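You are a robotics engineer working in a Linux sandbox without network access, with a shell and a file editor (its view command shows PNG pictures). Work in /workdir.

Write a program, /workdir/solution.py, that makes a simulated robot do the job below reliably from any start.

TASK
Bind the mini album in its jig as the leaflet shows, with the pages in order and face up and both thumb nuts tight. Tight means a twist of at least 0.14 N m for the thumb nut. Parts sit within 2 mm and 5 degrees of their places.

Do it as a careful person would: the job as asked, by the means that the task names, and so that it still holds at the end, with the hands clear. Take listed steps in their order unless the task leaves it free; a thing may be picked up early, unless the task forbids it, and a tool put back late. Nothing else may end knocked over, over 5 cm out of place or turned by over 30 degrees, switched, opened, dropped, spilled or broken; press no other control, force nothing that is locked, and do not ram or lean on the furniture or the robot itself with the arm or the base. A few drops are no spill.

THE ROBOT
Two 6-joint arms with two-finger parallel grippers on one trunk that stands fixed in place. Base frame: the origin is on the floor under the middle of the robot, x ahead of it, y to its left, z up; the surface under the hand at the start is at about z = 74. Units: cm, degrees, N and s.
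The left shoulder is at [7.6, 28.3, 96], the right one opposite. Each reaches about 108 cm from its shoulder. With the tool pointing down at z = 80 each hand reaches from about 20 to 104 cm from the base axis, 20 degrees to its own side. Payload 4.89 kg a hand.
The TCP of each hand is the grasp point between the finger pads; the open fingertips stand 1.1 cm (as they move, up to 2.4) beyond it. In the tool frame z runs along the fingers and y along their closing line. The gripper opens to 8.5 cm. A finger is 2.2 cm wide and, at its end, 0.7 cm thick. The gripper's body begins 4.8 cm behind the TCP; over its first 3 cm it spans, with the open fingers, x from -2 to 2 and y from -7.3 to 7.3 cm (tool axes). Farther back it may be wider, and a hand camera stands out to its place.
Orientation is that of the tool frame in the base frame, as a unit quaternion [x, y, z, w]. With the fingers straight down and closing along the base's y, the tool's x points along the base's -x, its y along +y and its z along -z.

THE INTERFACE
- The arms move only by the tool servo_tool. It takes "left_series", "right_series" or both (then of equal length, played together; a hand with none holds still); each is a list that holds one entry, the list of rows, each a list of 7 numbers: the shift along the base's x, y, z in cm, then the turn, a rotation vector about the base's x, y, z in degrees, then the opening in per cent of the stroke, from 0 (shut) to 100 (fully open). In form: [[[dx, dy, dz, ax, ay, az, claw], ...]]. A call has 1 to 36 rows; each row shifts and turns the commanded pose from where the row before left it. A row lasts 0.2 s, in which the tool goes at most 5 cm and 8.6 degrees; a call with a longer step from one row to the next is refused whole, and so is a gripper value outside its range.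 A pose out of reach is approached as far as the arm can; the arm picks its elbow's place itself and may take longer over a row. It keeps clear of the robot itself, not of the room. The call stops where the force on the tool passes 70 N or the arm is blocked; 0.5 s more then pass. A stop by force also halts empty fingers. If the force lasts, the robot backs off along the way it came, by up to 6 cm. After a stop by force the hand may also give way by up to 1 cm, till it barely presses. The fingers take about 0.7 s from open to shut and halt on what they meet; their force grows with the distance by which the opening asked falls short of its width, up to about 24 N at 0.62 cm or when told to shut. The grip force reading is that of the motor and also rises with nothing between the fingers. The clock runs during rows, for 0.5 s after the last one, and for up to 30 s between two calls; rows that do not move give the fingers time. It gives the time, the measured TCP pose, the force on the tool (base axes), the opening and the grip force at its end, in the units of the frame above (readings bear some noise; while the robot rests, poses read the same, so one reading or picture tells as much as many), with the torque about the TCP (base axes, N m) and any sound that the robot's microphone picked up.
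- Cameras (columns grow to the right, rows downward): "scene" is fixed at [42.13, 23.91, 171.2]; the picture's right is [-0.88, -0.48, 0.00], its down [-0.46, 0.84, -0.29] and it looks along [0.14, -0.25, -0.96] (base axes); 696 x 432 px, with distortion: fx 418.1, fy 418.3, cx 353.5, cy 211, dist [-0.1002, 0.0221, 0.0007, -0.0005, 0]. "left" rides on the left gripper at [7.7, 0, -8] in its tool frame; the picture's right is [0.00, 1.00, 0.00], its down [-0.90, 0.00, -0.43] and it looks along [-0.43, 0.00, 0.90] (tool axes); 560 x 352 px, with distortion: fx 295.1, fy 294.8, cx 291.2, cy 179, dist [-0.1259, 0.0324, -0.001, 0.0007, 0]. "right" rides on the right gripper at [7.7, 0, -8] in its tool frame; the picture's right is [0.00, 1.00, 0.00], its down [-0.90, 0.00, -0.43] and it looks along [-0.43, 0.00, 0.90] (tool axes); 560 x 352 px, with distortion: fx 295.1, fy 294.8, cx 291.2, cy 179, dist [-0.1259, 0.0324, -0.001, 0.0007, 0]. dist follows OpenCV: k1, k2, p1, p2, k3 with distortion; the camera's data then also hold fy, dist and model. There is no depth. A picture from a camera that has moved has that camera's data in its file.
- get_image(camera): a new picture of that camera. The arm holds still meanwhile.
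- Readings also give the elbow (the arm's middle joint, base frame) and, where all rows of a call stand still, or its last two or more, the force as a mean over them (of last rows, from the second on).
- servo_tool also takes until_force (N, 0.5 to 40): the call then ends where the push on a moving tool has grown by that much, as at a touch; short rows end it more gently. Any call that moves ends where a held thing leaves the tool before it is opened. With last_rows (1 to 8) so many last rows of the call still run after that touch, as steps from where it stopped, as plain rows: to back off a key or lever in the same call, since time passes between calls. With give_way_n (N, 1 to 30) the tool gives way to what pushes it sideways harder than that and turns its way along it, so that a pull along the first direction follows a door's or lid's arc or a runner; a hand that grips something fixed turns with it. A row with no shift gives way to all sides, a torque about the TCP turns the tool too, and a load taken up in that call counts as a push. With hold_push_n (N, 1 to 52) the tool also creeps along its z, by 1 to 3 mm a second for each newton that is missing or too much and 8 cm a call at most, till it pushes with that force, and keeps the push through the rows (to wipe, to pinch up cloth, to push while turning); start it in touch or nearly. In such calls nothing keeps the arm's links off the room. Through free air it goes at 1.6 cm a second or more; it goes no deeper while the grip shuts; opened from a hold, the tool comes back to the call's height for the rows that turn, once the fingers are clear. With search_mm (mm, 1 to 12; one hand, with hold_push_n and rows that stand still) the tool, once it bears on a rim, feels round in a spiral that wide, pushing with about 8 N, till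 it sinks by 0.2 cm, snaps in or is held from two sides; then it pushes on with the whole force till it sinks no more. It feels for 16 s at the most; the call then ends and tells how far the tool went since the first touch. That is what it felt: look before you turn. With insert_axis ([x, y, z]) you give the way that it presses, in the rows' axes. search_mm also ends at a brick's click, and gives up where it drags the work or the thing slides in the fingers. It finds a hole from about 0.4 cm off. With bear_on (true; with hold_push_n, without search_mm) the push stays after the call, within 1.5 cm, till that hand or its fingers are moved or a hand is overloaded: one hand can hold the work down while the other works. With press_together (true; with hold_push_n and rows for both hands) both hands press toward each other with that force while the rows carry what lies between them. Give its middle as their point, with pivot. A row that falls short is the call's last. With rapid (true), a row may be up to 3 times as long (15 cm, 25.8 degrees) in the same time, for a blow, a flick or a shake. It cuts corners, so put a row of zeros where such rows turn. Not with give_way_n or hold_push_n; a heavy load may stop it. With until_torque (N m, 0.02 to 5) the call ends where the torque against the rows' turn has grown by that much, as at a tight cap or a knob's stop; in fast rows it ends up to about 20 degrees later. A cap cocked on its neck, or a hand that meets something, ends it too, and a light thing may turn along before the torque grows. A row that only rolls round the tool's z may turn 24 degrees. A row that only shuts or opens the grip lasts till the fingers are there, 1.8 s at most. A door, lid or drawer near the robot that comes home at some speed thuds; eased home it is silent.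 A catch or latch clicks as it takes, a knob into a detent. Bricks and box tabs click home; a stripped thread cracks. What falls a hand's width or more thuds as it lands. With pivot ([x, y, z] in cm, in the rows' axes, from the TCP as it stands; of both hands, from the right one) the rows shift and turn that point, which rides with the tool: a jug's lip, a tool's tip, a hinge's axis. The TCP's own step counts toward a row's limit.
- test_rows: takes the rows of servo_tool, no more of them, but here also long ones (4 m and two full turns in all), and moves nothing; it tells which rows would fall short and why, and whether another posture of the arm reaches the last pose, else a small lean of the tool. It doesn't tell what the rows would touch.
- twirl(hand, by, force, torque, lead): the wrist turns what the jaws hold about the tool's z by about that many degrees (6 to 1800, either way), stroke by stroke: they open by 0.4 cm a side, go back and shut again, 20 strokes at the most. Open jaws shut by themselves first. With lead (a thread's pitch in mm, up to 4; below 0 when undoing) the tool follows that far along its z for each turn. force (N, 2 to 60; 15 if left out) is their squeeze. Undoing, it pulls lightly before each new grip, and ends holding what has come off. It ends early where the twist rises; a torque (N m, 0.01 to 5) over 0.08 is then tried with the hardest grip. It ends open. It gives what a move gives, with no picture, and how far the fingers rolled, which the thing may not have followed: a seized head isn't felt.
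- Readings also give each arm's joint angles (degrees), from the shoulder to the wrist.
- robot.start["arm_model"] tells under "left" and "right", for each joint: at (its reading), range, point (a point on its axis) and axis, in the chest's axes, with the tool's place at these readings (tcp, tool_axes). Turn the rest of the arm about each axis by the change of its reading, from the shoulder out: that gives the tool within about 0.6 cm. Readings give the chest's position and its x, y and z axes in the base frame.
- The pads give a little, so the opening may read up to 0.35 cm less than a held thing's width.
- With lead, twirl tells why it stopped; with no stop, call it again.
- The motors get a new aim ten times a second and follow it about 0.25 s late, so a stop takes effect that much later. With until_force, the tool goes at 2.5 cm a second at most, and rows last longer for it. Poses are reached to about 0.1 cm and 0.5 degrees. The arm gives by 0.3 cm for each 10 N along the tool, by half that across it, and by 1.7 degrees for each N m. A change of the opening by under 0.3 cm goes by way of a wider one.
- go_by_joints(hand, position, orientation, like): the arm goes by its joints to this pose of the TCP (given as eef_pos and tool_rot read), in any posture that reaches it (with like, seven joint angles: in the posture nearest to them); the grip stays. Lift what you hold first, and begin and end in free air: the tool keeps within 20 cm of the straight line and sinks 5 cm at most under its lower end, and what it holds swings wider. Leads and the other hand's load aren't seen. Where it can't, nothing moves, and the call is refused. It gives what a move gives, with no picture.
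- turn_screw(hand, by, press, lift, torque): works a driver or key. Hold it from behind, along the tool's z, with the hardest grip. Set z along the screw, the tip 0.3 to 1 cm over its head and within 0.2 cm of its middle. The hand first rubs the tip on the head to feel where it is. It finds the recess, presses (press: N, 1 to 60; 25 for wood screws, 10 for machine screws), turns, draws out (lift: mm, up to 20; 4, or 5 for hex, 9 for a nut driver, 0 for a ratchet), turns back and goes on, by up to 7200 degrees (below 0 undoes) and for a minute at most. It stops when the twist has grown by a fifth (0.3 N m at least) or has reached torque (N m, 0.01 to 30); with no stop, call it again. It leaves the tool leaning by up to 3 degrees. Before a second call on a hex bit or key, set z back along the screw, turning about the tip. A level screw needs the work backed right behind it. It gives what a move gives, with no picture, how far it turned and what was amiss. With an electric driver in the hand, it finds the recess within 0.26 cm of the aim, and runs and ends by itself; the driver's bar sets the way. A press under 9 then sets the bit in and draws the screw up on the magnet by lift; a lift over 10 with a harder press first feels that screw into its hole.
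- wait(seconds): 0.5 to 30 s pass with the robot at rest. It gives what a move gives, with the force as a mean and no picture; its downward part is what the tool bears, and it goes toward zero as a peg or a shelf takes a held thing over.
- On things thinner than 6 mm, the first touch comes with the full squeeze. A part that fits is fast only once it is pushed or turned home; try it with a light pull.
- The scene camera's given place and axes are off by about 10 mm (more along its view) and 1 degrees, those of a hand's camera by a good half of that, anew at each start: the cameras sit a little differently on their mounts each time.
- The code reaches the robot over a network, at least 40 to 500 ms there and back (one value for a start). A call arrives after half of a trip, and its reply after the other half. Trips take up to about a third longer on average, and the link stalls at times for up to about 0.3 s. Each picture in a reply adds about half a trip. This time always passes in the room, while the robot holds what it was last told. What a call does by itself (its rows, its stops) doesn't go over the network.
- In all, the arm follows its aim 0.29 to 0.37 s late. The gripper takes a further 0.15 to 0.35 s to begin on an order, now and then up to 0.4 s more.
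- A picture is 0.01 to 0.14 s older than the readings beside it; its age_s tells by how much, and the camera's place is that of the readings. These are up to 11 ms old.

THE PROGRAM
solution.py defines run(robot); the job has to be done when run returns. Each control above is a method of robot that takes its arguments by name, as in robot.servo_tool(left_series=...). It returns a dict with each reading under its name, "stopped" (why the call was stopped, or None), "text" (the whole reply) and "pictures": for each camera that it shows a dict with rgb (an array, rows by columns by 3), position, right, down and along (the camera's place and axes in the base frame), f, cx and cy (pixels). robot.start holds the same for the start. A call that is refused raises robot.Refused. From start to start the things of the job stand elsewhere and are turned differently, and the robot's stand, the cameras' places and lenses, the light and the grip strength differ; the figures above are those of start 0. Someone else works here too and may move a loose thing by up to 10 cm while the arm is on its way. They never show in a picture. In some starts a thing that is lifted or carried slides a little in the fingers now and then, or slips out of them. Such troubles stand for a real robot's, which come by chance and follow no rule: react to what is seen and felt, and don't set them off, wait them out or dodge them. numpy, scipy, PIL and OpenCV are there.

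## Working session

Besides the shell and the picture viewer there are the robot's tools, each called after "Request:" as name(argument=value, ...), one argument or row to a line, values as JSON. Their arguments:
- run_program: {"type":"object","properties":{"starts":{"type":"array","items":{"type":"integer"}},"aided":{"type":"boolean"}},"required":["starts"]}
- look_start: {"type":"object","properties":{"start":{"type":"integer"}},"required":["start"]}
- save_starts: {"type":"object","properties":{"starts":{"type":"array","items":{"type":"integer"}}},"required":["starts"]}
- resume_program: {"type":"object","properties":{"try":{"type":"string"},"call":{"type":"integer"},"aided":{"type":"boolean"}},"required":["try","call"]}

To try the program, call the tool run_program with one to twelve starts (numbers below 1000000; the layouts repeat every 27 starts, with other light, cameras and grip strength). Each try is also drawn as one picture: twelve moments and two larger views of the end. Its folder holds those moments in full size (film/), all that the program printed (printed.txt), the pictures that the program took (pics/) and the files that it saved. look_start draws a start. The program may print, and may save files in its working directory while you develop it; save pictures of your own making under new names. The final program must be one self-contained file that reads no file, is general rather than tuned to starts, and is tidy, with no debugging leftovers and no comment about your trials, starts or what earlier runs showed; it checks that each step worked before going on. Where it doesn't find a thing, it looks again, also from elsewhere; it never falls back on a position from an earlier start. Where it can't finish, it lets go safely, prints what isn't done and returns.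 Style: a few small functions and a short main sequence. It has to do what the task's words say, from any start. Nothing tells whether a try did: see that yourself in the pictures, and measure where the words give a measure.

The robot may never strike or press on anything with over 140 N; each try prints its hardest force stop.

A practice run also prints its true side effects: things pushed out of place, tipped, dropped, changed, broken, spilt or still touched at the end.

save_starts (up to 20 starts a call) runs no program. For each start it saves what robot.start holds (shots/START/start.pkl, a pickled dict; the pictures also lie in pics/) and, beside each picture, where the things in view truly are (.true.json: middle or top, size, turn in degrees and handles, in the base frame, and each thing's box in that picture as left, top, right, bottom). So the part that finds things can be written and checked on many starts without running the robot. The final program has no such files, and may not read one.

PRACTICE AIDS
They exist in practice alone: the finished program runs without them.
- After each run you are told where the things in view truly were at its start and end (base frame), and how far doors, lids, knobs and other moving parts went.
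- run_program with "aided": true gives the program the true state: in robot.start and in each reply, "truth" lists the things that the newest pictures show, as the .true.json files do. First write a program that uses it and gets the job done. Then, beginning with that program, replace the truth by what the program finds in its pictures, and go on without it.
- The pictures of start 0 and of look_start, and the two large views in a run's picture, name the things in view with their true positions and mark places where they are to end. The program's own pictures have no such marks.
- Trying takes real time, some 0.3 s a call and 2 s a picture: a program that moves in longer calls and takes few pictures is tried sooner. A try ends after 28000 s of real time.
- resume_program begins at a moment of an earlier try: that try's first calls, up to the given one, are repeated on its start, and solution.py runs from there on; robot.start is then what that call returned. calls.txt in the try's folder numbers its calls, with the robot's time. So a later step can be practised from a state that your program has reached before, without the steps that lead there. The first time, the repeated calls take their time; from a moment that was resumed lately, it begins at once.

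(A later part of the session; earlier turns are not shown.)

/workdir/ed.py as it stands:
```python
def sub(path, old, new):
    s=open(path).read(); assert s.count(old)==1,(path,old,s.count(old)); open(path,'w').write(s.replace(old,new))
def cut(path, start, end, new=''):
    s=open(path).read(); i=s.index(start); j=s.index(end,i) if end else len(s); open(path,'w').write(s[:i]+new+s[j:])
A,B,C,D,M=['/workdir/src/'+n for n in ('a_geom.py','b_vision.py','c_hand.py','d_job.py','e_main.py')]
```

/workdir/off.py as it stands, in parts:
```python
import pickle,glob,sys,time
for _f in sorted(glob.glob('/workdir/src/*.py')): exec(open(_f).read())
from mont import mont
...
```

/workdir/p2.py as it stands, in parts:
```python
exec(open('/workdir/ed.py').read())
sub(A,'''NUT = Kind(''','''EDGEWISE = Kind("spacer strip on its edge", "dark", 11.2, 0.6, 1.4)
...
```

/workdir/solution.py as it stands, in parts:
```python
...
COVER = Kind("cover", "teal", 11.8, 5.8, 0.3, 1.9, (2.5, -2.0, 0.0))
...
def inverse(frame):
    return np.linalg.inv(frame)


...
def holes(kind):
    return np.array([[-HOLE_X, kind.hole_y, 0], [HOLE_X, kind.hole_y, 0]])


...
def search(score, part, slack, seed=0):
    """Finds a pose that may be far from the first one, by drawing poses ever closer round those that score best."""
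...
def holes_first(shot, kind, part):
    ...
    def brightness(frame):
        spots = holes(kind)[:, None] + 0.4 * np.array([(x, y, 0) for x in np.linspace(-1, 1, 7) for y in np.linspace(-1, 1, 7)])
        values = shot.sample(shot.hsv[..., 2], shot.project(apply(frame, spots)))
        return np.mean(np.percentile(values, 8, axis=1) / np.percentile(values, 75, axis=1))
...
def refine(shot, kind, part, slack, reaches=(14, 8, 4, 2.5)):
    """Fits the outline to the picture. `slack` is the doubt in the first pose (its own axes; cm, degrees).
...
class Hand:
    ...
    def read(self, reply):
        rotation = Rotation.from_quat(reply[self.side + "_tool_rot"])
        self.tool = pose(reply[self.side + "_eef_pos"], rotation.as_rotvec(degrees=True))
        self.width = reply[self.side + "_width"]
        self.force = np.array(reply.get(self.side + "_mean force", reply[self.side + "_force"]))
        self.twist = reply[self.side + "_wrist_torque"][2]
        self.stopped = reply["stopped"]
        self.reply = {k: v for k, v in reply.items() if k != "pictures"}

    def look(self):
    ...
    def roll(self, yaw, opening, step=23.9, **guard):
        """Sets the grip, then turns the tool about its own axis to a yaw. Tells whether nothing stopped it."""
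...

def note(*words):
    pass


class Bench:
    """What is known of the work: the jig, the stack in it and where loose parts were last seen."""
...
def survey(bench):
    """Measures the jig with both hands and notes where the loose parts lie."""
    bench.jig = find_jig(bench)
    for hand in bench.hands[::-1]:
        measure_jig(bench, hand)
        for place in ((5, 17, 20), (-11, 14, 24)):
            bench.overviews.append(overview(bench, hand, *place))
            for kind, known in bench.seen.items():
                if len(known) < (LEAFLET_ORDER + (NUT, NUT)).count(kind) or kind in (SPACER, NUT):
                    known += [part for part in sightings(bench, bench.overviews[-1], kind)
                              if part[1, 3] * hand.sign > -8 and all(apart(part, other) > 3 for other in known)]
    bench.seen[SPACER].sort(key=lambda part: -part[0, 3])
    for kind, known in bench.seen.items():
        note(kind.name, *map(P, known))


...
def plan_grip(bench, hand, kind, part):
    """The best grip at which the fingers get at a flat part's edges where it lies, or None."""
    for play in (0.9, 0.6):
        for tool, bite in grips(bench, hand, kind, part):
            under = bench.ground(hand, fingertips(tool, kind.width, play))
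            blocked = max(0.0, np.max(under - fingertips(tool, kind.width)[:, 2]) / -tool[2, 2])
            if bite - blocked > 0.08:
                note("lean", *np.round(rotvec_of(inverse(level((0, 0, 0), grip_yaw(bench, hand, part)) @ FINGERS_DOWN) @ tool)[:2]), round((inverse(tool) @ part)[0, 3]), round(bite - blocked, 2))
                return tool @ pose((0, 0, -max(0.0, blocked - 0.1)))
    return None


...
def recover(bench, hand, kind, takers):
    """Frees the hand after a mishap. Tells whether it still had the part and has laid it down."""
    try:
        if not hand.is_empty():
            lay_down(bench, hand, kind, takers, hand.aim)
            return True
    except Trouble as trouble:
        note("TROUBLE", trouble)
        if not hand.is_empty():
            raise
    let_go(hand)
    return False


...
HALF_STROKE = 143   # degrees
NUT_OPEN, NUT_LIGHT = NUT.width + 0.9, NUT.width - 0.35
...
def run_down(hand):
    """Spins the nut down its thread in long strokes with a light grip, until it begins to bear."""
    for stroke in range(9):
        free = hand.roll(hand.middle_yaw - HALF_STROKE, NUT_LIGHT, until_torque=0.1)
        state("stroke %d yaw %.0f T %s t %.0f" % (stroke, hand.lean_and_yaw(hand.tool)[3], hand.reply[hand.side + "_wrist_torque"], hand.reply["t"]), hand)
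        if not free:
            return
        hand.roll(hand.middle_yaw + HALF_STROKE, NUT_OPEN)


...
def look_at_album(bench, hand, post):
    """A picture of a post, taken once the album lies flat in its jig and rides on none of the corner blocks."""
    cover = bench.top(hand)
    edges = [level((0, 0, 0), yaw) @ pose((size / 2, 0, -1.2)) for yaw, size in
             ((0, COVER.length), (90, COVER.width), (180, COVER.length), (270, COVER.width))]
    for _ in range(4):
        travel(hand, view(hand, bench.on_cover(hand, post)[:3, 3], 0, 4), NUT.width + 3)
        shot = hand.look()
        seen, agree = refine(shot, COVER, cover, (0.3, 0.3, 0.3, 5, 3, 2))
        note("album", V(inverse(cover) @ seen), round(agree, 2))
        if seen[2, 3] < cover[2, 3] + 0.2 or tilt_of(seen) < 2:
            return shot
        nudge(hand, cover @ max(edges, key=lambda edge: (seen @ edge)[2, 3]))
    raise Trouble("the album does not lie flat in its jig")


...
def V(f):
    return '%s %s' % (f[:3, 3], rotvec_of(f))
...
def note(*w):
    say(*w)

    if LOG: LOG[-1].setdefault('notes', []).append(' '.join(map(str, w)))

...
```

Request:
run_program(
  starts=[1,3,5,7,9,11,13,15,18,20,22,24],
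  aided=true,
)

```text
start 1: the program ran to its end; ended at 363 s after 196 calls; force stops 0; side effects: none; picture: runs/035_start1/film.png
truly, at the start (base frame, cm): album page middle [73.8, -18.6, 75.4], turned -90.0 degrees; spacer strip middle [97.8, 34.1, 75.3], turned -74.0 degrees; album page middle [90.8, 32.0, 75.4], turned -74.0 degrees; spacer strip middle [91.3, -18.5, 75.3], turned -90.0 degrees; album page middle [74.7, 27.3, 75.4], turned -74.0 degrees; spacer strip middle [96.6, -18.5, 75.3], turned -90.0 degrees; album page middle [82.8, 29.7, 75.3], turned -74.0 degrees; album cover middle [82.8, -18.6, 75.3], turned -90.0 degrees; thumb nut middle [98.6, 4.9, 74.7], turned -148.0 degrees; thumb nut middle [65.8, -7.3, 74.7], turned 1.0 degrees; ribbed rest middle [85.5, 30.5, 74.6], turned -74.0 degrees
truly, at the end (base frame, cm): album page middle [81.2, 2.9, 75.7], turned -90.0 degrees; spacer strip middle [83.0, 2.9, 75.9], turned -90.0 degrees; album page middle [90.8, 32.0, 75.4], turned -74.0 degrees; spacer strip middle [91.3, -18.5, 75.3], turned -90.0 degrees; album page middle [74.7, 27.3, 75.4], turned -74.0 degrees; spacer strip middle [96.6, -18.5, 75.3], turned -90.0 degrees; album page middle [82.8, 29.7, 75.3], turned -74.0 degrees; album cover middle [82.8, -18.6, 75.3], turned -90.0 degrees; thumb nut middle [98.6, 4.9, 74.7], turned -148.0 degrees; thumb nut middle [65.8, -7.3, 74.7], turned 1.0 degrees; album back board middle [81.1, 2.9, 76.8], turned -90.0 degrees; ribbed rest middle [84.8, -18.5, 74.6], turned -90.0 degrees; ribbed rest middle [85.5, 30.5, 74.6], turned -74.0 degrees; leaflet middle [118.1, 12.2, 87.1], turned -89.0 degrees; clock tower middle [71.7, -64.0, 76.0], turned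 -90.0 degrees; house roof middle [83.7, -60.5, 77.9], turned -90.0 degrees
ok 0

start 3: the program ran to its end; ended at 616 s after 379 calls; force stops 0; side effects: none; picture: runs/035_start3/film.png
truly, at the start (base frame, cm): album page middle [66.3, -25.1, 75.4], turned -108.0 degrees; spacer strip middle [92.9, 20.5, 75.3], turned -94.0 degrees; album page middle [85.7, 21.0, 75.4], turned -94.0 degrees; spacer strip middle [83.0, -30.5, 75.3], turned -108.0 degrees; album page middle [68.9, 22.3, 75.4], turned -94.0 degrees; spacer strip middle [88.1, -32.1, 75.3], turned -108.0 degrees; album page middle [77.3, 21.7, 75.3], turned -94.0 degrees; album cover middle [74.9, -27.9, 75.3], turned -108.0 degrees; thumb nut middle [82.0, 10.4, 74.7], turned 80.0 degrees; thumb nut middle [82.1, -14.4, 74.7], turned 72.0 degrees; ribbed rest middle [76.8, -28.5, 74.6], turned -108.0 degrees; ribbed rest middle [80.2, 21.4, 74.6], turned -94.0 degrees; album back board middle [76.1, -2.0, 76.8], turned -90.0 degrees
truly, at the end (base frame, cm): album page middle [76.2, -2.0, 75.7], turned -91.0 degrees; spacer strip middle [78.0, -2.1, 75.9], turned -90.0 degrees; album page middle [85.6, 21.7, 75.4], turned -93.0 degrees; spacer strip middle [83.0, -30.5, 75.3], turned -108.0 degrees; album page middle [68.8, 22.6, 75.4], turned -93.0 degrees; spacer strip middle [88.1, -32.1, 75.3], turned -108.0 degrees; album page middle [77.2, 22.2, 75.3], turned -93.0 degrees; album cover middle [74.9, -27.9, 75.3], turned -108.0 degrees; thumb nut middle [82.0, 14.4, 74.7], turned 69.0 degrees; thumb nut middle [82.1, -14.4, 74.7], turned 72.0 degrees; album back board middle [76.1, -2.1, 76.8], turned -90.0 degrees; ribbed rest middle [80.1, 22.0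, 74.6], turned -93.0 degrees; ribbed rest middle [76.8, -28.5, 74.6], turned -108.0 degrees; leaflet middle [109.3, 4.2, 87.1], turned -86.0 degrees; clock tower middle [66.7, -69.0, 76.0], turned -90.0 degrees; house roof middle [78.7, -65.5, 77.9], turned -90.0 degrees
ok 0

start 5: the program ran to its end; ended at 455 s after 287 calls; force stops 0; side effects: none; picture: runs/035_start5/film.png
truly, at the start (base frame, cm): album page middle [72.3, -26.6, 75.4], turned -87.0 degrees; spacer strip middle [90.9, 29.5, 75.3], turned -71.0 degrees; album page middle [84.0, 27.2, 75.4], turned -71.0 degrees; spacer strip middle [89.7, -25.8, 75.3], turned -87.0 degrees; album page middle [68.1, 21.8, 75.4], turned -71.0 degrees; spacer strip middle [95.0, -25.5, 75.3], turned -87.0 degrees; album page middle [76.0, 24.5, 75.3], turned -71.0 degrees; album cover middle [81.3, -26.2, 75.3], turned -87.0 degrees; thumb nut middle [76.7, -15.6, 74.7], turned 103.0 degrees; thumb nut middle [94.9, -0.2, 74.7], turned 160.0 degrees; ribbed rest middle [78.8, 25.4, 74.6], turned -71.0 degrees; ribbed rest middle [83.3, -26.1, 74.6], turned -87.0 degrees; album back board middle [81.1, -2.0, 76.8], turned -90.0 degrees
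truly, at the end (base frame, cm): album page middle [81.1, -2.0, 75.7], turned -90.0 degrees; spacer strip middle [90.9, 29.5, 75.3], turned -71.0 degrees; album page middle [84.0, 27.2, 75.4], turned -71.0 degrees; spacer strip middle [89.7, -25.8, 75.3], turned -87.0 degrees; album page middle [68.1, 21.8, 75.4], turned -71.0 degrees; spacer strip middle [83.0, -2.0, 75.9], turned -90.0 degrees; album page middle [76.0, 24.5, 75.3], turned -71.0 degrees; album cover middle [81.3, -26.2, 75.3], turned -87.0 degrees; thumb nut middle [76.7, -15.6, 74.7], turned 103.0 degrees; thumb nut middle [94.9, -0.2, 74.7], turned 160.0 degrees; album back board middle [81.1, -2.0, 76.8], turned -90.0 degrees; ribbed rest middle [83.3, -26.1, 74.6], turned -87.0 degrees; ribbed rest middle [78.8, 25.4, 74.6], turned -71.0 degrees; leaflet middle [116.7, -9.7, 87.1], turned -91.0 degrees
ok 0

start 7: the program ran to its end; ended at 505 s after 298 calls; force stops 0; side effects: none; picture: runs/035_start7/film.png
truly, at the start (base frame, cm): album page middle [66.5, -18.6, 75.4], turned -84.0 degrees; spacer strip middle [90.6, 33.3, 75.3], turned -87.0 degrees; album page middle [83.3, 32.9, 75.4], turned -87.0 degrees; spacer strip middle [83.9, -16.9, 75.3], turned -84.0 degrees; album page middle [66.5, 32.2, 75.4], turned -87.0 degrees; spacer strip middle [89.2, -16.4, 75.3], turned -84.0 degrees; album page middle [74.9, 32.6, 75.3], turned -87.0 degrees; album cover middle [75.5, -17.8, 75.3], turned -84.0 degrees; thumb nut middle [94.5, 0.7, 74.7], turned -48.0 degrees; thumb nut middle [92.6, 19.4, 74.7], turned -42.0 degrees; ribbed rest middle [77.8, 32.7, 74.6], turned -87.0 degrees; ribbed rest middle [77.5, -17.6, 74.6], turned -84.0 degrees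; album back board middle [76.1, 8.0, 76.8], turned -90.0 degrees
truly, at the end (base frame, cm): album page middle [76.2, 7.9, 75.7], turned -90.0 degrees; spacer strip middle [78.0, 8.0, 75.9], turned -90.0 degrees; album page middle [83.3, 32.9, 75.4], turned -87.0 degrees; spacer strip middle [83.9, -16.9, 75.3], turned -84.0 degrees; album page middle [66.5, 32.2, 75.4], turned -87.0 degrees; spacer strip middle [89.2, -16.4, 75.3], turned -84.0 degrees; album page middle [74.9, 32.6, 75.3], turned -87.0 degrees; album cover middle [75.5, -17.8, 75.3], turned -84.0 degrees; thumb nut middle [94.5, 0.7, 74.7], turned -48.0 degrees; thumb nut middle [92.6, 19.4, 74.7], turned -42.0 degrees; album back board middle [76.1, 8.0, 76.8], turned -90.0 degrees; ribbed rest middle [77.8, 32.7, 74.6], turned -87.0 degrees; ribbed rest middle [77.5, -17.6, 74.6], turned -84.0 degrees; leaflet middle [108.3, 0.8, 87.1], turned -90.0 degrees; clock tower middle [66.7, -59.0, 76.0], turned -90.0 degrees; house roof middle [78.7, -55.5, 77.9], turned -90.0 degrees
ok 0

start 9: the program ran to its end; ended at 469 s after 257 calls; force stops 0; side effects: none; picture: runs/035_start9/film.png
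truly, at the start (base frame, cm): album page middle [61.8, -25.1, 75.4], turned -88.0 degrees; spacer strip middle [89.5, 28.9, 75.3], turned -92.0 degrees; album page middle [82.2, 29.1, 75.4], turned -92.0 degrees; spacer strip middle [79.3, -24.5, 75.3], turned -88.0 degrees; album page middle [65.4, 29.7, 75.4], turned -92.0 degrees; spacer strip middle [84.6, -24.3, 75.3], turned -88.0 degrees; album page middle [73.8, 29.4, 75.3], turned -92.0 degrees; album cover middle [70.8, -24.8, 75.3], turned -88.0 degrees; thumb nut middle [53.8, 25.6, 74.7], turned -79.0 degrees; thumb nut middle [57.6, -8.8, 74.7], turned 43.0 degrees; ribbed rest middle [76.7, 29.3, 74.6], turned -92.0 degrees; album back board middle [71.1, 3.0, 76.8], turned -90.0 degrees; ribbed rest middle [72.8, -24.7, 74.6], turned -88.0 degrees
truly, at the end (base frame, cm): album page middle [71.2, 3.0, 75.7], turned -90.0 degrees; spacer strip middle [73.0, 3.0, 75.9], turned -90.0 degrees; album page middle [82.2, 29.1, 75.4], turned -92.0 degrees; spacer strip middle [79.3, -24.5, 75.3], turned -88.0 degrees; album page middle [65.4, 29.7, 75.4], turned -92.0 degrees; spacer strip middle [84.6, -24.3, 75.3], turned -88.0 degrees; album page middle [73.8, 29.4, 75.3], turned -92.0 degrees; album cover middle [70.8, -24.8, 75.3], turned -88.0 degrees; thumb nut middle [57.6, -8.8, 74.7], turned 43.0 degrees; album back board middle [71.1, 3.0, 76.8], turned -90.0 degrees; ribbed rest middle [76.7, 29.3, 74.6], turned -92.0 degrees; ribbed rest middle [72.8, -24.7, 74.6], turned -88.0 degrees; leaflet middle [106.3, 13.9, 87.1], turned -89.0 degrees; clock tower middle [61.7, -64.0, 76.0], turned -90.0 degrees; house roof middle [73.7, -60.5, 77.9], turned -90.0 degrees; tower spire middle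 [60.2, -72.5, 76.5], turned -90.0 degrees
ok 0

start 11: the program ran to its end; ended at 371 s after 205 calls; force stops 0; side effects: none; picture: runs/035_start11/film.png
truly, at the start (base frame, cm): album page middle [73.9, -31.2, 75.4], turned -77.0 degrees; spacer strip middle [96.5, 20.8, 75.3], turned -90.0 degrees; album page middle [89.2, 20.8, 75.4], turned -90.0 degrees; spacer strip middle [91.0, -27.4, 75.3], turned -77.0 degrees; album page middle [72.4, 20.8, 75.4], turned -90.0 degrees; spacer strip middle [96.2, -26.2, 75.3], turned -77.0 degrees; album page middle [80.8, 20.8, 75.3], turned -90.0 degrees; album cover middle [82.7, -29.2, 75.3], turned -77.0 degrees; thumb nut middle [66.1, -7.1, 74.7], turned -101.0 degrees; thumb nut middle [91.9, 0.0, 74.7], turned 69.0 degrees; ribbed rest middle [84.7, -28.8, 74.6], turned -77.0 degrees; album back board middle [81.1, -2.0, 76.8], turned -90.0 degrees; ribbed rest middle [83.7, 20.8, 74.6], turned -90.0 degrees
truly, at the end (base frame, cm): album page middle [81.2, -1.9, 75.7], turned -91.0 degrees; spacer strip middle [83.1, -2.0, 75.9], turned -90.0 degrees; album page middle [89.2, 20.8, 75.4], turned -90.0 degrees; spacer strip middle [91.0, -27.4, 75.3], turned -77.0 degrees; album page middle [72.4, 20.8, 75.4], turned -90.0 degrees; spacer strip middle [96.2, -26.2, 75.3], turned -77.0 degrees; album page middle [80.8, 20.8, 75.3], turned -90.0 degrees; album cover middle [82.7, -29.2, 75.3], turned -77.0 degrees; thumb nut middle [66.1, -7.1, 74.7], turned -101.0 degrees; thumb nut middle [93.7, 0.2, 74.7], turned 70.0 degrees; album back board middle [81.1, -2.0, 76.8], turned -90.0 degrees; ribbed rest middle [83.7, 20.8, 74.6], turned -90.0 degrees; ribbed rest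 middle [84.7, -28.8, 74.6], turned -77.0 degrees; leaflet middle [116.0, -0.1, 87.1], turned -89.0 degrees
ok 2

start 13: the program ran to its end; ended at 739 s after 438 calls; force stops 0; side effects: none; picture: runs/035_start13/film.png
truly, at the start (base frame, cm): album page middle [66.1, -18.7, 75.4], turned -112.0 degrees; spacer strip middle [88.0, 28.2, 75.3], turned -66.0 degrees; album page middle [81.3, 25.2, 75.4], turned -66.0 degrees; spacer strip middle [82.3, -25.1, 75.3], turned -112.0 degrees; album page middle [65.9, 18.5, 75.4], turned -66.0 degrees; spacer strip middle [87.3, -27.1, 75.3], turned -112.0 degrees; album page middle [73.6, 21.9, 75.3], turned -66.0 degrees; album cover middle [74.4, -22.0, 75.3], turned -112.0 degrees; thumb nut middle [87.7, -0.8, 74.7], turned -33.0 degrees; thumb nut middle [90.9, 6.2, 74.7], turned 141.0 degrees; ribbed rest middle [76.3, 23.0, 74.6], turned -66.0 degrees; ribbed rest middle [76.3, -22.7, 74.6], turned -112.0 degrees; album back board middle [76.1, -2.0, 76.8], turned -90.0 degrees
truly, at the end (base frame, cm): album page middle [76.3, -2.0, 75.7], turned -90.0 degrees; spacer strip middle [78.1, -2.0, 75.9], turned -90.0 degrees; album page middle [81.3, 25.2, 75.4], turned -66.0 degrees; spacer strip middle [82.3, -25.1, 75.3], turned -112.0 degrees; album page middle [65.9, 18.5, 75.4], turned -66.0 degrees; spacer strip middle [87.3, -27.1, 75.3], turned -112.0 degrees; album page middle [73.6, 21.9, 75.3], turned -66.0 degrees; album cover middle [74.4, -21.9, 75.3], turned -112.0 degrees; thumb nut middle [89.2, -0.9, 74.7], turned -30.0 degrees; thumb nut middle [90.9, 6.2, 74.7], turned 141.0 degrees; album back board middle [76.1, -2.0, 76.8], turned -90.0 degrees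; ribbed rest middle [76.3, -22.7, 74.6], turned -112.0 degrees; ribbed rest middle [76.3, 23.0, 74.6], turned -66.0 degrees; leaflet middle [111.4, -10.4, 87.1], turned -89.0 degrees; clock tower middle [66.7, -69.0, 76.0], turned -90.0 degrees; house roof middle [78.7, -65.5, 77.9], turned -90.0 degrees
ok 0

start 15: the program ran to its end; ended at 1132 s after 613 calls; force stops 0; side effects: none; picture: runs/035_start15/film.png
truly, at the start (base frame, cm): album page middle [74.2, -33.6, 75.4], turned -64.0 degrees; spacer strip middle [103.2, 24.6, 75.3], turned -94.0 degrees; album page middle [95.9, 25.1, 75.4], turned -94.0 degrees; spacer strip middle [90.0, -26.1, 75.3], turned -64.0 degrees; album page middle [79.1, 26.4, 75.4], turned -94.0 degrees; spacer strip middle [94.7, -23.8, 75.3], turned -64.0 degrees; album page middle [87.5, 25.8, 75.3], turned -94.0 degrees; album cover middle [82.3, -29.7, 75.3], turned -64.0 degrees; thumb nut middle [79.8, 10.8, 74.7], turned -28.0 degrees; thumb nut middle [68.2, -2.4, 74.7], turned 89.0 degrees; ribbed rest middle [84.1, -28.9, 74.6], turned -64.0 degrees; ribbed rest middle [90.4, 25.5, 74.6], turned -94.0 degrees
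truly, at the end (base frame, cm): album page middle [86.1, -1.9, 75.7], turned -90.0 degrees; spacer strip middle [92.0, -5.5, 74.1], turned -90.0 degrees; album page middle [95.9, 25.5, 75.4], turned -94.0 degrees; spacer strip middle [90.0, -26.1, 75.3], turned -64.0 degrees; album page middle [79.1, 26.6, 75.4], turned -94.0 degrees; spacer strip middle [94.7, -23.8, 75.3], turned -64.0 degrees; album cover middle [82.3, -29.7, 75.3], turned -64.0 degrees; thumb nut middle [79.8, 10.8, 74.7], turned -28.0 degrees; thumb nut middle [68.2, -2.4, 74.7], turned 89.0 degrees; album back board middle [86.1, -2.0, 76.8], turned -90.0 degrees; ribbed rest middle [90.4, 25.9, 74.6], turned -94.0 degrees; leaflet middle [120.9, -7.2, 87.1], turned -89.0 degrees; ribbed rest middle [84.1, -28.9, 74.6], turned -64.0 degrees
FAILED the spacer strip did not get onto the posts 0

start 18: the program ran to its end; ended at 745 s after 464 calls; force stops 0; side effects: none; picture: runs/035_start18/film.png
truly, at the start (base frame, cm): album page middle [74.9, -22.0, 75.4], turned -94.0 degrees; spacer strip middle [100.9, 21.8, 75.3], turned -92.0 degrees; album page middle [93.6, 22.1, 75.4], turned -92.0 degrees; spacer strip middle [92.3, -23.0, 75.3], turned -94.0 degrees; album page middle [76.8, 22.8, 75.4], turned -92.0 degrees; spacer strip middle [97.6, -23.4, 75.3], turned -94.0 degrees; album page middle [85.2, 22.4, 75.3], turned -92.0 degrees; album cover middle [83.8, -22.5, 75.3], turned -94.0 degrees; thumb nut middle [75.3, -10.2, 74.7], turned 107.0 degrees; thumb nut middle [96.1, -2.2, 74.7], turned -17.0 degrees; ribbed rest middle [85.8, -22.6, 74.6], turned -94.0 degrees; album back board middle [86.1, -2.0, 76.8], turned -90.0 degrees; ribbed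 rest middle [88.1, 22.3, 74.6], turned -92.0 degrees
truly, at the end (base frame, cm): album page middle [86.2, -1.9, 75.7], turned -90.0 degrees; spacer strip middle [92.0, 13.5, 74.1], turned -7.0 degrees; album page middle [93.7, 22.2, 75.4], turned -93.0 degrees; spacer strip middle [92.3, -23.0, 75.3], turned -94.0 degrees; album page middle [76.9, 22.9, 75.4], turned -93.0 degrees; spacer strip middle [97.6, -23.4, 75.3], turned -94.0 degrees; album page middle [85.3, 22.7, 75.3], turned -92.0 degrees; album cover middle [83.8, -22.5, 75.3], turned -94.0 degrees; thumb nut middle [75.3, -10.2, 74.7], turned 107.0 degrees; thumb nut middle [96.1, -2.2, 74.7], turned -17.0 degrees; ribbed rest middle [88.2, 22.4, 74.6], turned -93.0 degrees; album back board middle [86.1, -2.0, 76.8], turned -90.0 degrees; ribbed rest middle [85.8, -22.6, 74.6], turned -94.0 degrees; leaflet middle [122.7, -9.4, 87.1], turned -91.0 degrees
FAILED the spacer strip did not get onto the posts 3

start 20: the program ran to its end; ended at 447 s after 263 calls; force stops 0; side effects: none; picture: runs/035_start20/film.png
truly, at the start (base frame, cm): album page middle [63.4, -20.9, 75.4], turned -90.0 degrees; spacer strip middle [89.0, 18.1, 75.3], turned -106.0 degrees; album page middle [82.0, 20.1, 75.4], turned -106.0 degrees; spacer strip middle [80.9, -21.0, 75.3], turned -90.0 degrees; album page middle [65.8, 24.7, 75.4], turned -106.0 degrees; spacer strip middle [86.2, -21.0, 75.3], turned -90.0 degrees; album page middle [73.9, 22.4, 75.3], turned -106.0 degrees; album cover middle [72.4, -21.0, 75.3], turned -90.0 degrees; thumb nut middle [89.4, 6.2, 74.7], turned 152.0 degrees; thumb nut middle [60.6, 4.3, 74.7], turned 35.0 degrees; ribbed rest middle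 [74.4, -21.0, 74.6], turned -90.0 degrees; ribbed rest middle [76.7, 21.6, 74.6], turned -106.0 degrees; album back board middle [71.1, 3.0, 76.8], turned -90.0 degrees
truly, at the end (base frame, cm): album page middle [71.3, 3.0, 75.7], turned -90.0 degrees; spacer strip middle [73.0, 3.0, 75.9], turned -90.0 degrees; album page middle [82.0, 20.1, 75.4], turned -106.0 degrees; spacer strip middle [80.9, -21.0, 75.3], turned -90.0 degrees; album page middle [65.8, 24.7, 75.4], turned -106.0 degrees; spacer strip middle [86.2, -21.0, 75.3], turned -90.0 degrees; album page middle [73.9, 22.4, 75.3], turned -106.0 degrees; album cover middle [72.4, -21.0, 75.3], turned -90.0 degrees; thumb nut middle [89.4, 6.2, 74.7], turned 152.0 degrees; album back board middle [71.1, 3.0, 76.8], turned -90.0 degrees; ribbed rest middle [76.7, 21.6, 74.6], turned -106.0 degrees; ribbed rest middle [74.4, -21.0, 74.6], turned -90.0 degrees; leaflet middle [105.9, 6.3, 87.1], turned -93.0 degrees
ok 1

start 22: the program ran to its end; ended at 276 s after 164 calls; force stops 0; side effects: none; picture: runs/035_start22/film.png
truly, at the start (base frame, cm): album page middle [69.1, -22.9, 75.4], turned -93.0 degrees; spacer strip middle [95.4, 29.8, 75.3], turned -90.0 degrees; album page middle [88.1, 29.7, 75.4], turned -90.0 degrees; spacer strip middle [86.6, -23.9, 75.3], turned -93.0 degrees; album page middle [71.3, 29.7, 75.4], turned -90.0 degrees; spacer strip middle [91.9, -24.2, 75.3], turned -93.0 degrees; album page middle [79.7, 29.7, 75.3], turned -90.0 degrees; album cover middle [78.1, -23.4, 75.3], turned -93.0 degrees; thumb nut middle [71.2, 13.5, 74.7], turned -137.0 degrees; thumb nut middle [92.8, 3.7, 74.7], turned -37.0 degrees; ribbed rest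 middle [80.1, -23.5, 74.6], turned -93.0 degrees; album back board middle [81.1, 3.0, 76.8], turned -90.0 degrees; ribbed rest middle [82.6, 29.7, 74.6], turned -90.0 degrees
truly, at the end (base frame, cm): album page middle [81.3, 3.0, 75.7], turned -90.0 degrees; spacer strip middle [83.1, 2.9, 75.9], turned -90.0 degrees; album page middle [88.1, 29.7, 75.4], turned -90.0 degrees; spacer strip middle [86.6, -23.9, 75.3], turned -93.0 degrees; album page middle [71.3, 29.7, 75.4], turned -90.0 degrees; spacer strip middle [91.9, -24.2, 75.3], turned -93.0 degrees; album page middle [79.7, 29.7, 75.3], turned -90.0 degrees; album cover middle [78.1, -23.4, 75.3], turned -93.0 degrees; thumb nut middle [92.8, 3.7, 74.7], turned -37.0 degrees; album back board middle [81.1, 3.0, 76.8], turned -90.0 degrees; ribbed rest middle [80.1, -23.5, 74.6], turned -93.0 degrees; ribbed rest middle [82.6, 29.7, 74.6], turned -90.0 degrees; leaflet middle [116.4, -1.4, 87.1], turned -88.0 degrees; clock tower middle [71.7, -64.0, 76.0], turned -90.0 degrees; house roof middle [83.7, -60.5, 77.9], turned -90.0 degrees
ok 1

start 24: the program ran to its end; ended at 333 s after 209 calls; force stops 0; side effects: none; picture: runs/035_start24/film.png
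truly, at the start (base frame, cm): album page middle [75.1, -22.1, 75.4], turned -88.0 degrees; spacer strip middle [96.3, 30.5, 75.3], turned -76.0 degrees; album page middle [89.3, 28.8, 75.4], turned -76.0 degrees; spacer strip middle [92.6, -21.6, 75.3], turned -88.0 degrees; album page middle [73.0, 24.6, 75.4], turned -76.0 degrees; spacer strip middle [97.9, -21.5, 75.3], turned -88.0 degrees; album page middle [81.1, 26.7, 75.3], turned -76.0 degrees; album cover middle [84.1, -21.9, 75.3], turned -88.0 degrees; thumb nut middle [71.2, -7.3, 74.7], turned -169.0 degrees; thumb nut middle [99.6, -7.9, 74.7], turned -13.0 degrees; ribbed rest middle [83.9, 27.4, 74.6], turned -76.0 degrees; album back board middle [81.1, 3.0, 76.8], turned -90.0 degrees; ribbed rest middle [86.1, -21.8, 74.6], turned -88.0 degrees
truly, at the end (base frame, cm): album page middle [81.3, 2.9, 75.7], turned -90.0 degrees; spacer strip middle [96.3, 30.5, 75.3], turned -76.0 degrees; album page middle [89.3, 28.8, 75.4], turned -76.0 degrees; spacer strip middle [92.6, -21.6, 75.3], turned -88.0 degrees; album page middle [73.0, 24.6, 75.4], turned -76.0 degrees; spacer strip middle [83.0, 3.0, 75.9], turned -90.0 degrees; album page middle [81.1, 26.7, 75.3], turned -76.0 degrees; album cover middle [84.1, -21.9, 75.3], turned -88.0 degrees; thumb nut middle [71.2, -7.3, 74.7], turned -169.0 degrees; thumb nut middle [99.6, -7.9, 74.7], turned -13.0 degrees; album back board middle [81.1, 3.0, 76.8], turned -90.0 degrees; ribbed rest middle [83.9, 27.4, 74.6], turned -76.0 degrees; ribbed rest middle [86.1, -21.8, 74.6], turned -88.0 degrees; leaflet middle [114.8, 3.5, 87.1], turned -87.0 degrees; clock tower middle [71.7, -64.0, 76.0], turned -90.0 degrees; house roof middle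 [83.7, -60.5, 77.9], turned -90.0 degrees
ok 0
```

```bash
cd /workdir; python3 fs.py 035 5 14 | cut -c1-1100
```

```text
== 035_start1 [1, 1, 1, 1, 1]
== 035_start11 [1, 3, 1]
== 035_start13 [1, 1, 1, 3, 10]
@206 | #61[2.9 5.3 75.80 y-88 t0] G0,2,-1 w0.0 !grip | #67[3.6 5.3 75.98 y-95 t0] G0,0,-1 w0.3 laid G0,0,0 w0.0 !grip | #74[-6.6 -2.6 74.32 y-90 t0] Slr-e74.3>6.7 | #78[-7.1 3.3 74.32 y-91 t0] G0,0,0 w0.0 !grip | #84[-7.1 3.2 74.30 y-91 t0] G0,0,0 !fing | #90[-7.1 3.3 74.30 y-90 t0] Srl-e74.0>6.5 | #94[-7.1 -2.7 74.32 y-90 t0] G0,0,0 w0.0 !grip | #100[-7.1 -2.7 74.32 y-90 t0] Slr-e74.4>6.6 | #104[-6.7 0.9 74.32 y-90 t0] Slr-e74.0>6.6 | #108[-6.6 6.7 74.30 y-90 t0] G0,0,-4 w1.5
== 035_start15 [10, 15]
@74 | #29[3.8 10.0 75.79 y-99 t89] G-9,-8,0 w0.2 laid | #33[-14.9 9.8 74.28 y-90 t0] G-4,-4,0 w1.4 !spac | #39[6.2 3.8 74.28 y-93 t0] Sln-e74.2>6.4 | #43[6.2 9.8 74.28 y-90 t0] G-4,-2,-1 w0.0 !grip | #49[6.9 9.9 74.28 y-92 t0] G-4,-2,-1 w0.0 !grip | #55[7.6 9.8 74.28 y-94 t0] G-4,-10,0 w1.4 !spac | #61[6.5 9.8 74.28 y-96 t0] Slf-e74.3>6.6 G-4,-4,0 w0.0 !grip | #68[7.6 15.7 74.28 y-93 t0] G-4,-4,0 w0.0 !grip | #74[8.3 15.7 74.28 y-97 t0] G-4,-4,0 w0.0 !grip | #80[9.0 15.6 74.28 y-97 t0] G-4,-6,0 w1.4
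@291 | #100 rej0.01/-0.00 | #105[3.0 2.6 76.18 y-78 t58] G-36,-4,1 w0.3 laid | #109[-14.9 11.0 74.28 y-90 t0] G-4,-4,0 w0.0 !grip | #116[-14.0 11.1 74.28 y-92 t0] G-4,-4,0 w0.0 !grip | #122[-13.1 11.0 74.28 y-94 t0] G-4,-4,0 w1.4 !spac | #128[4.2 2.6 75.93 y-95 t0] G-4,0,-4 w0.0 !grip | #134[4.5 2.7 75.48 y-99 t0] G0,-18,-4 w0.0 !grip | #140[6.6 2.3 74.28 y-90 t0] Sln-e74.4>6.5 | #144[6.9 8.1 74.28 y-92 t0] G-4,-2,-3 w1.0 !grip | #150[7.4 8.1 74.28 y-94 t0] G-4,-10,-1 w0.0 !grip | #156[7.9 8.1 74.28 y-97 t0] G-4,-12,-4 w1.1 !grip | #162[8.5 8.1 74.28 y-97 t0] Slr-e74.1>6.6 | #166[7.8 2.1 74.28 y-97 t0] Sln-e74.2c>6.4 | #170[7.8 2.3 74.28 y-96 t0] Sln-e74.1c>3.3
== 035_start18 [3, 15]
@129 | #45[6.1 2.9 74.96 y-75 t0] G-12,-12,4 w0.0 !grip | #51[6.4 3.0 75.24 y-71 t0] G-12,-12,4 w0.0 !grip | #57[6.8 3.4 75.08 y-72 t0] G-16,-6,2 !fing | #63[6.8 3.4 75.07 y-72 t0] Snl-e74.2c>1.6 | #69 rej0.49/0.18 | #88 rej0.49/0.19 | #94[-0.9 15.1 74.45 y-28 t0] G-4,-4,0 w0.0 !grip | #100[-0.3 16.4 74.45 y-15 t0] G-4,-4,0 w0.0 !grip | #106[-0.2 17.2 74.45 y-8 t0] G-4,-4,0 w0.0 !grip | #112[-0.1 17.3 74.45 y-6 t0] G-4,-4,0 w0.0 !grip | #118[-0.1 17.3 74.45 y-6 t0] Snr-e74.8>6.6 | #122[-0.1 16.6 74.45 y-6 t0] Srn-e74.0>6.6 | #126[5.9 16.0 74.45 y-6 t0] G-4,-4,0 w0.0 !grip | #132[6.0 16.8 74.45 y-8 t0] G-4,-4,0 w0.0 !grip
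== 035_start20 [3, 3, 1, 0]
== 035_start22 [1, 1, 1, 0]
== 035_start24 [1, 1, 1, 1, 1]
== 035_start3 [2, 1, 1, 2, 7]
@236 | #67[4.4 -5.3 75.48 y-88 t0] G0,0,-4 w1.5 !spac | #73[3.0 -1.4 75.98 y-93 t0] G0,2,0 w0.0 !grip | #79[3.6 -1.5 75.48 y-91 t0] Sfn-e75.0c>0.8 | #84[3.6 -1.7 75.48 y-93 t0] Sfn-t75.9>6.5 | #88[6.0 -2.0 74.47 y-90 t38] Slr-e74.0>6.6 | #92[6.1 4.0 74.43 y-90 t34] Slr-e74.0>6.6 | #96[5.8 9.9 74.33 y-88 t0] G0,0,-1 w1.5
== 035_start5 [1, 4, 2, 1, 1]
== 035_start7 [1, 3, 3, 1, 2]
== 035_start9 [1, 1, 1, 1, 3]
```

```bash
cd /workdir; python3 - <<'E'
exec(open('/workdir/ed.py').read())
sub(D,'for play in (0.9, 0.6):','for play, enough in ((0.9, 0.19), (0.6, 0.19), (0.6, 0.08)):')
sub(D,'if bite - blocked > 0.08:','if bite - blocked > enough:')
E
cat > strip.py <<'E'
"""Builds the clean solution.py from src/ without the development notes."""
import ast, glob, re
text = ''.join(open(f).read() for f in sorted(glob.glob('/workdir/src/*.py')))
def once(old, new):
    global text
    assert text.count(old) == 1, (old, text.count(old))
    text = text.replace(old, new)
once('''def note(*words):
    pass


''', '')
once('''    for kind, known in bench.seen.items():
        note(kind.name, *map(P, known))
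''', '')
once('''        self.reply = {k: v for k, v in reply.items() if k != "pictures"}
''', '')
once('for stroke in range(9):', 'for _ in range(9):')
once('''        free = hand.roll(hand.middle_yaw - HALF_STROKE, NUT_LIGHT, until_torque=0.1)
''', '')
once('''        if not free:
            return
''', '''        if not hand.roll(hand.middle_yaw - HALF_STROKE, NUT_LIGHT, until_torque=0.1):
            return
''')
text = re.sub(r'except Trouble as trouble:\n +note\("TROUBLE", trouble\)\n', 'except Trouble:\n', text)
text = re.sub(r'(?m)^ +(note|state)\(.*\n', '', text)
ast.parse(text)
assert not re.search(r'\b(note|state|P|V)\(', text)
open('/workdir/solution.py', 'w').write(text)
print(len(text.split('\n')), 'lines; longest', max(map(len, text.split('\n'))))
E
python3 strip.py; python3 -m pyflakes solution.py 2>&1 | head; python3 - <<'E'
import ast,re
t=open('/workdir/solution.py').read()
tree=ast.parse(t)
names=[n.name for n in ast.walk(tree) if isinstance(n,(ast.FunctionDef,ast.ClassDef))]+[x.id for n in tree.body if isinstance(n,ast.Assign) for tg in n.targets for x in ast.walk(tg) if isinstance(x,ast.Name)]
print([n for n in names if len(re.findall(r'\b'+n+r'\b',t))<2])
for f in ast.walk(tree):
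    if isinstance(f,ast.FunctionDef):
        st={n.id for n in ast.walk(f) if isinstance(n,ast.Name) and isinstance(n.ctx,ast.Store)}|{a.arg for a in f.args.args}
        ld={n.id for n in ast.walk(f) if isinstance(n,ast.Name) and isinstance(n.ctx,ast.Load)}
        if st-ld-{'_','self'}: print(f.name, st-ld-{'_'})
print(sorted(((f.end_lineno-f.lineno+1,f.name) for f in ast.walk(tree) if isinstance(f,ast.FunctionDef)),reverse=True)[:8])
print([ (i+1,len(l)) for i,l in enumerate(t.split('\n')) if len(l)>125])
E
```

```text
1463 lines; longest 128
python3.13: No module named pyflakes
[]
look_at_album {'agree'}
[(30, 'match'), (27, 'measure_jig'), (23, 'pick'), (22, 'start_nut'), (22, 'locate_flat'), (21, 'pattern'), (19, 'locate_nut'), (19, 'find_jig')]
[(305, 128), (635, 127), (998, 126)]
```

```bash
cd /workdir; python3 - <<'E'
exec(open('/workdir/ed.py').read())
sub(D,'''        seen, agree = refine(shot, COVER, cover, (0.3, 0.3, 0.3, 5, 3, 2))
        note("album", V(inverse(cover) @ seen), round(agree, 2))
''','''        seen = refine(shot, COVER, cover, (0.3, 0.3, 0.3, 5, 3, 2))[0]
        note("album", V(inverse(cover) @ seen))
''')
sub(B,'''        spots = holes(kind)[:, None] + 0.4 * np.array([(x, y, 0) for x in np.linspace(-1, 1, 7) for y in np.linspace(-1, 1, 7)])
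''','''        spots = holes(kind)[:, None] + [(x, y, 0) for x, y in product(np.linspace(-0.4, 0.4, 7), repeat=2)]
''')
E
python3 strip.py; grep -n -A8 "^def run_down" solution.py; grep -n -B1 -A3 "except Trouble" solution.py; sed -n '635p;998p' solution.py; cp solution.py clean_v1.py
```

```text
1463 lines; longest 127
1322:def run_down(hand):
1323-    """Spins the nut down its thread in long strokes with a light grip, until it begins to bear."""
1324-    for _ in range(9):
1325-        if not hand.roll(hand.middle_yaw - HALF_STROKE, NUT_LIGHT, until_torque=0.1):
1326-            return
1327-        hand.roll(hand.middle_yaw + HALF_STROKE, NUT_OPEN)
1328-
1329-
1330-def tighten(hand):
1136-            return True
1137:    except Trouble:
1138-        if not hand.is_empty():
1139-            raise
1140-    let_go(hand)
--
1251-                continue
1252:        except Trouble:
1253-            if recover(bench, hand, kind, [hand]):
1254-                continue
1255-        if settle(bench, hand, kind):
--
1403-            set_on_post(bench, hand, post, held)
1404:        except Trouble:
1405-            if recover(bench, hand, NUT, turners):
1406-                continue
1407-        if hand in turners and nut_gap(bench, hand, post) is not None:
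        self.send([[0, 0, 0, 0, 0, 0, claw]] + [[0, 0, 0, *(self.aim[:3, 2] * angle / count).tolist(), claw]] * count, **guard)
        if skew < 0.75 and all(hand.spare_reach(end) > SPARE_REACH for end in (raised(tool, 2), seat @ inverse(part) @ tool)):
```

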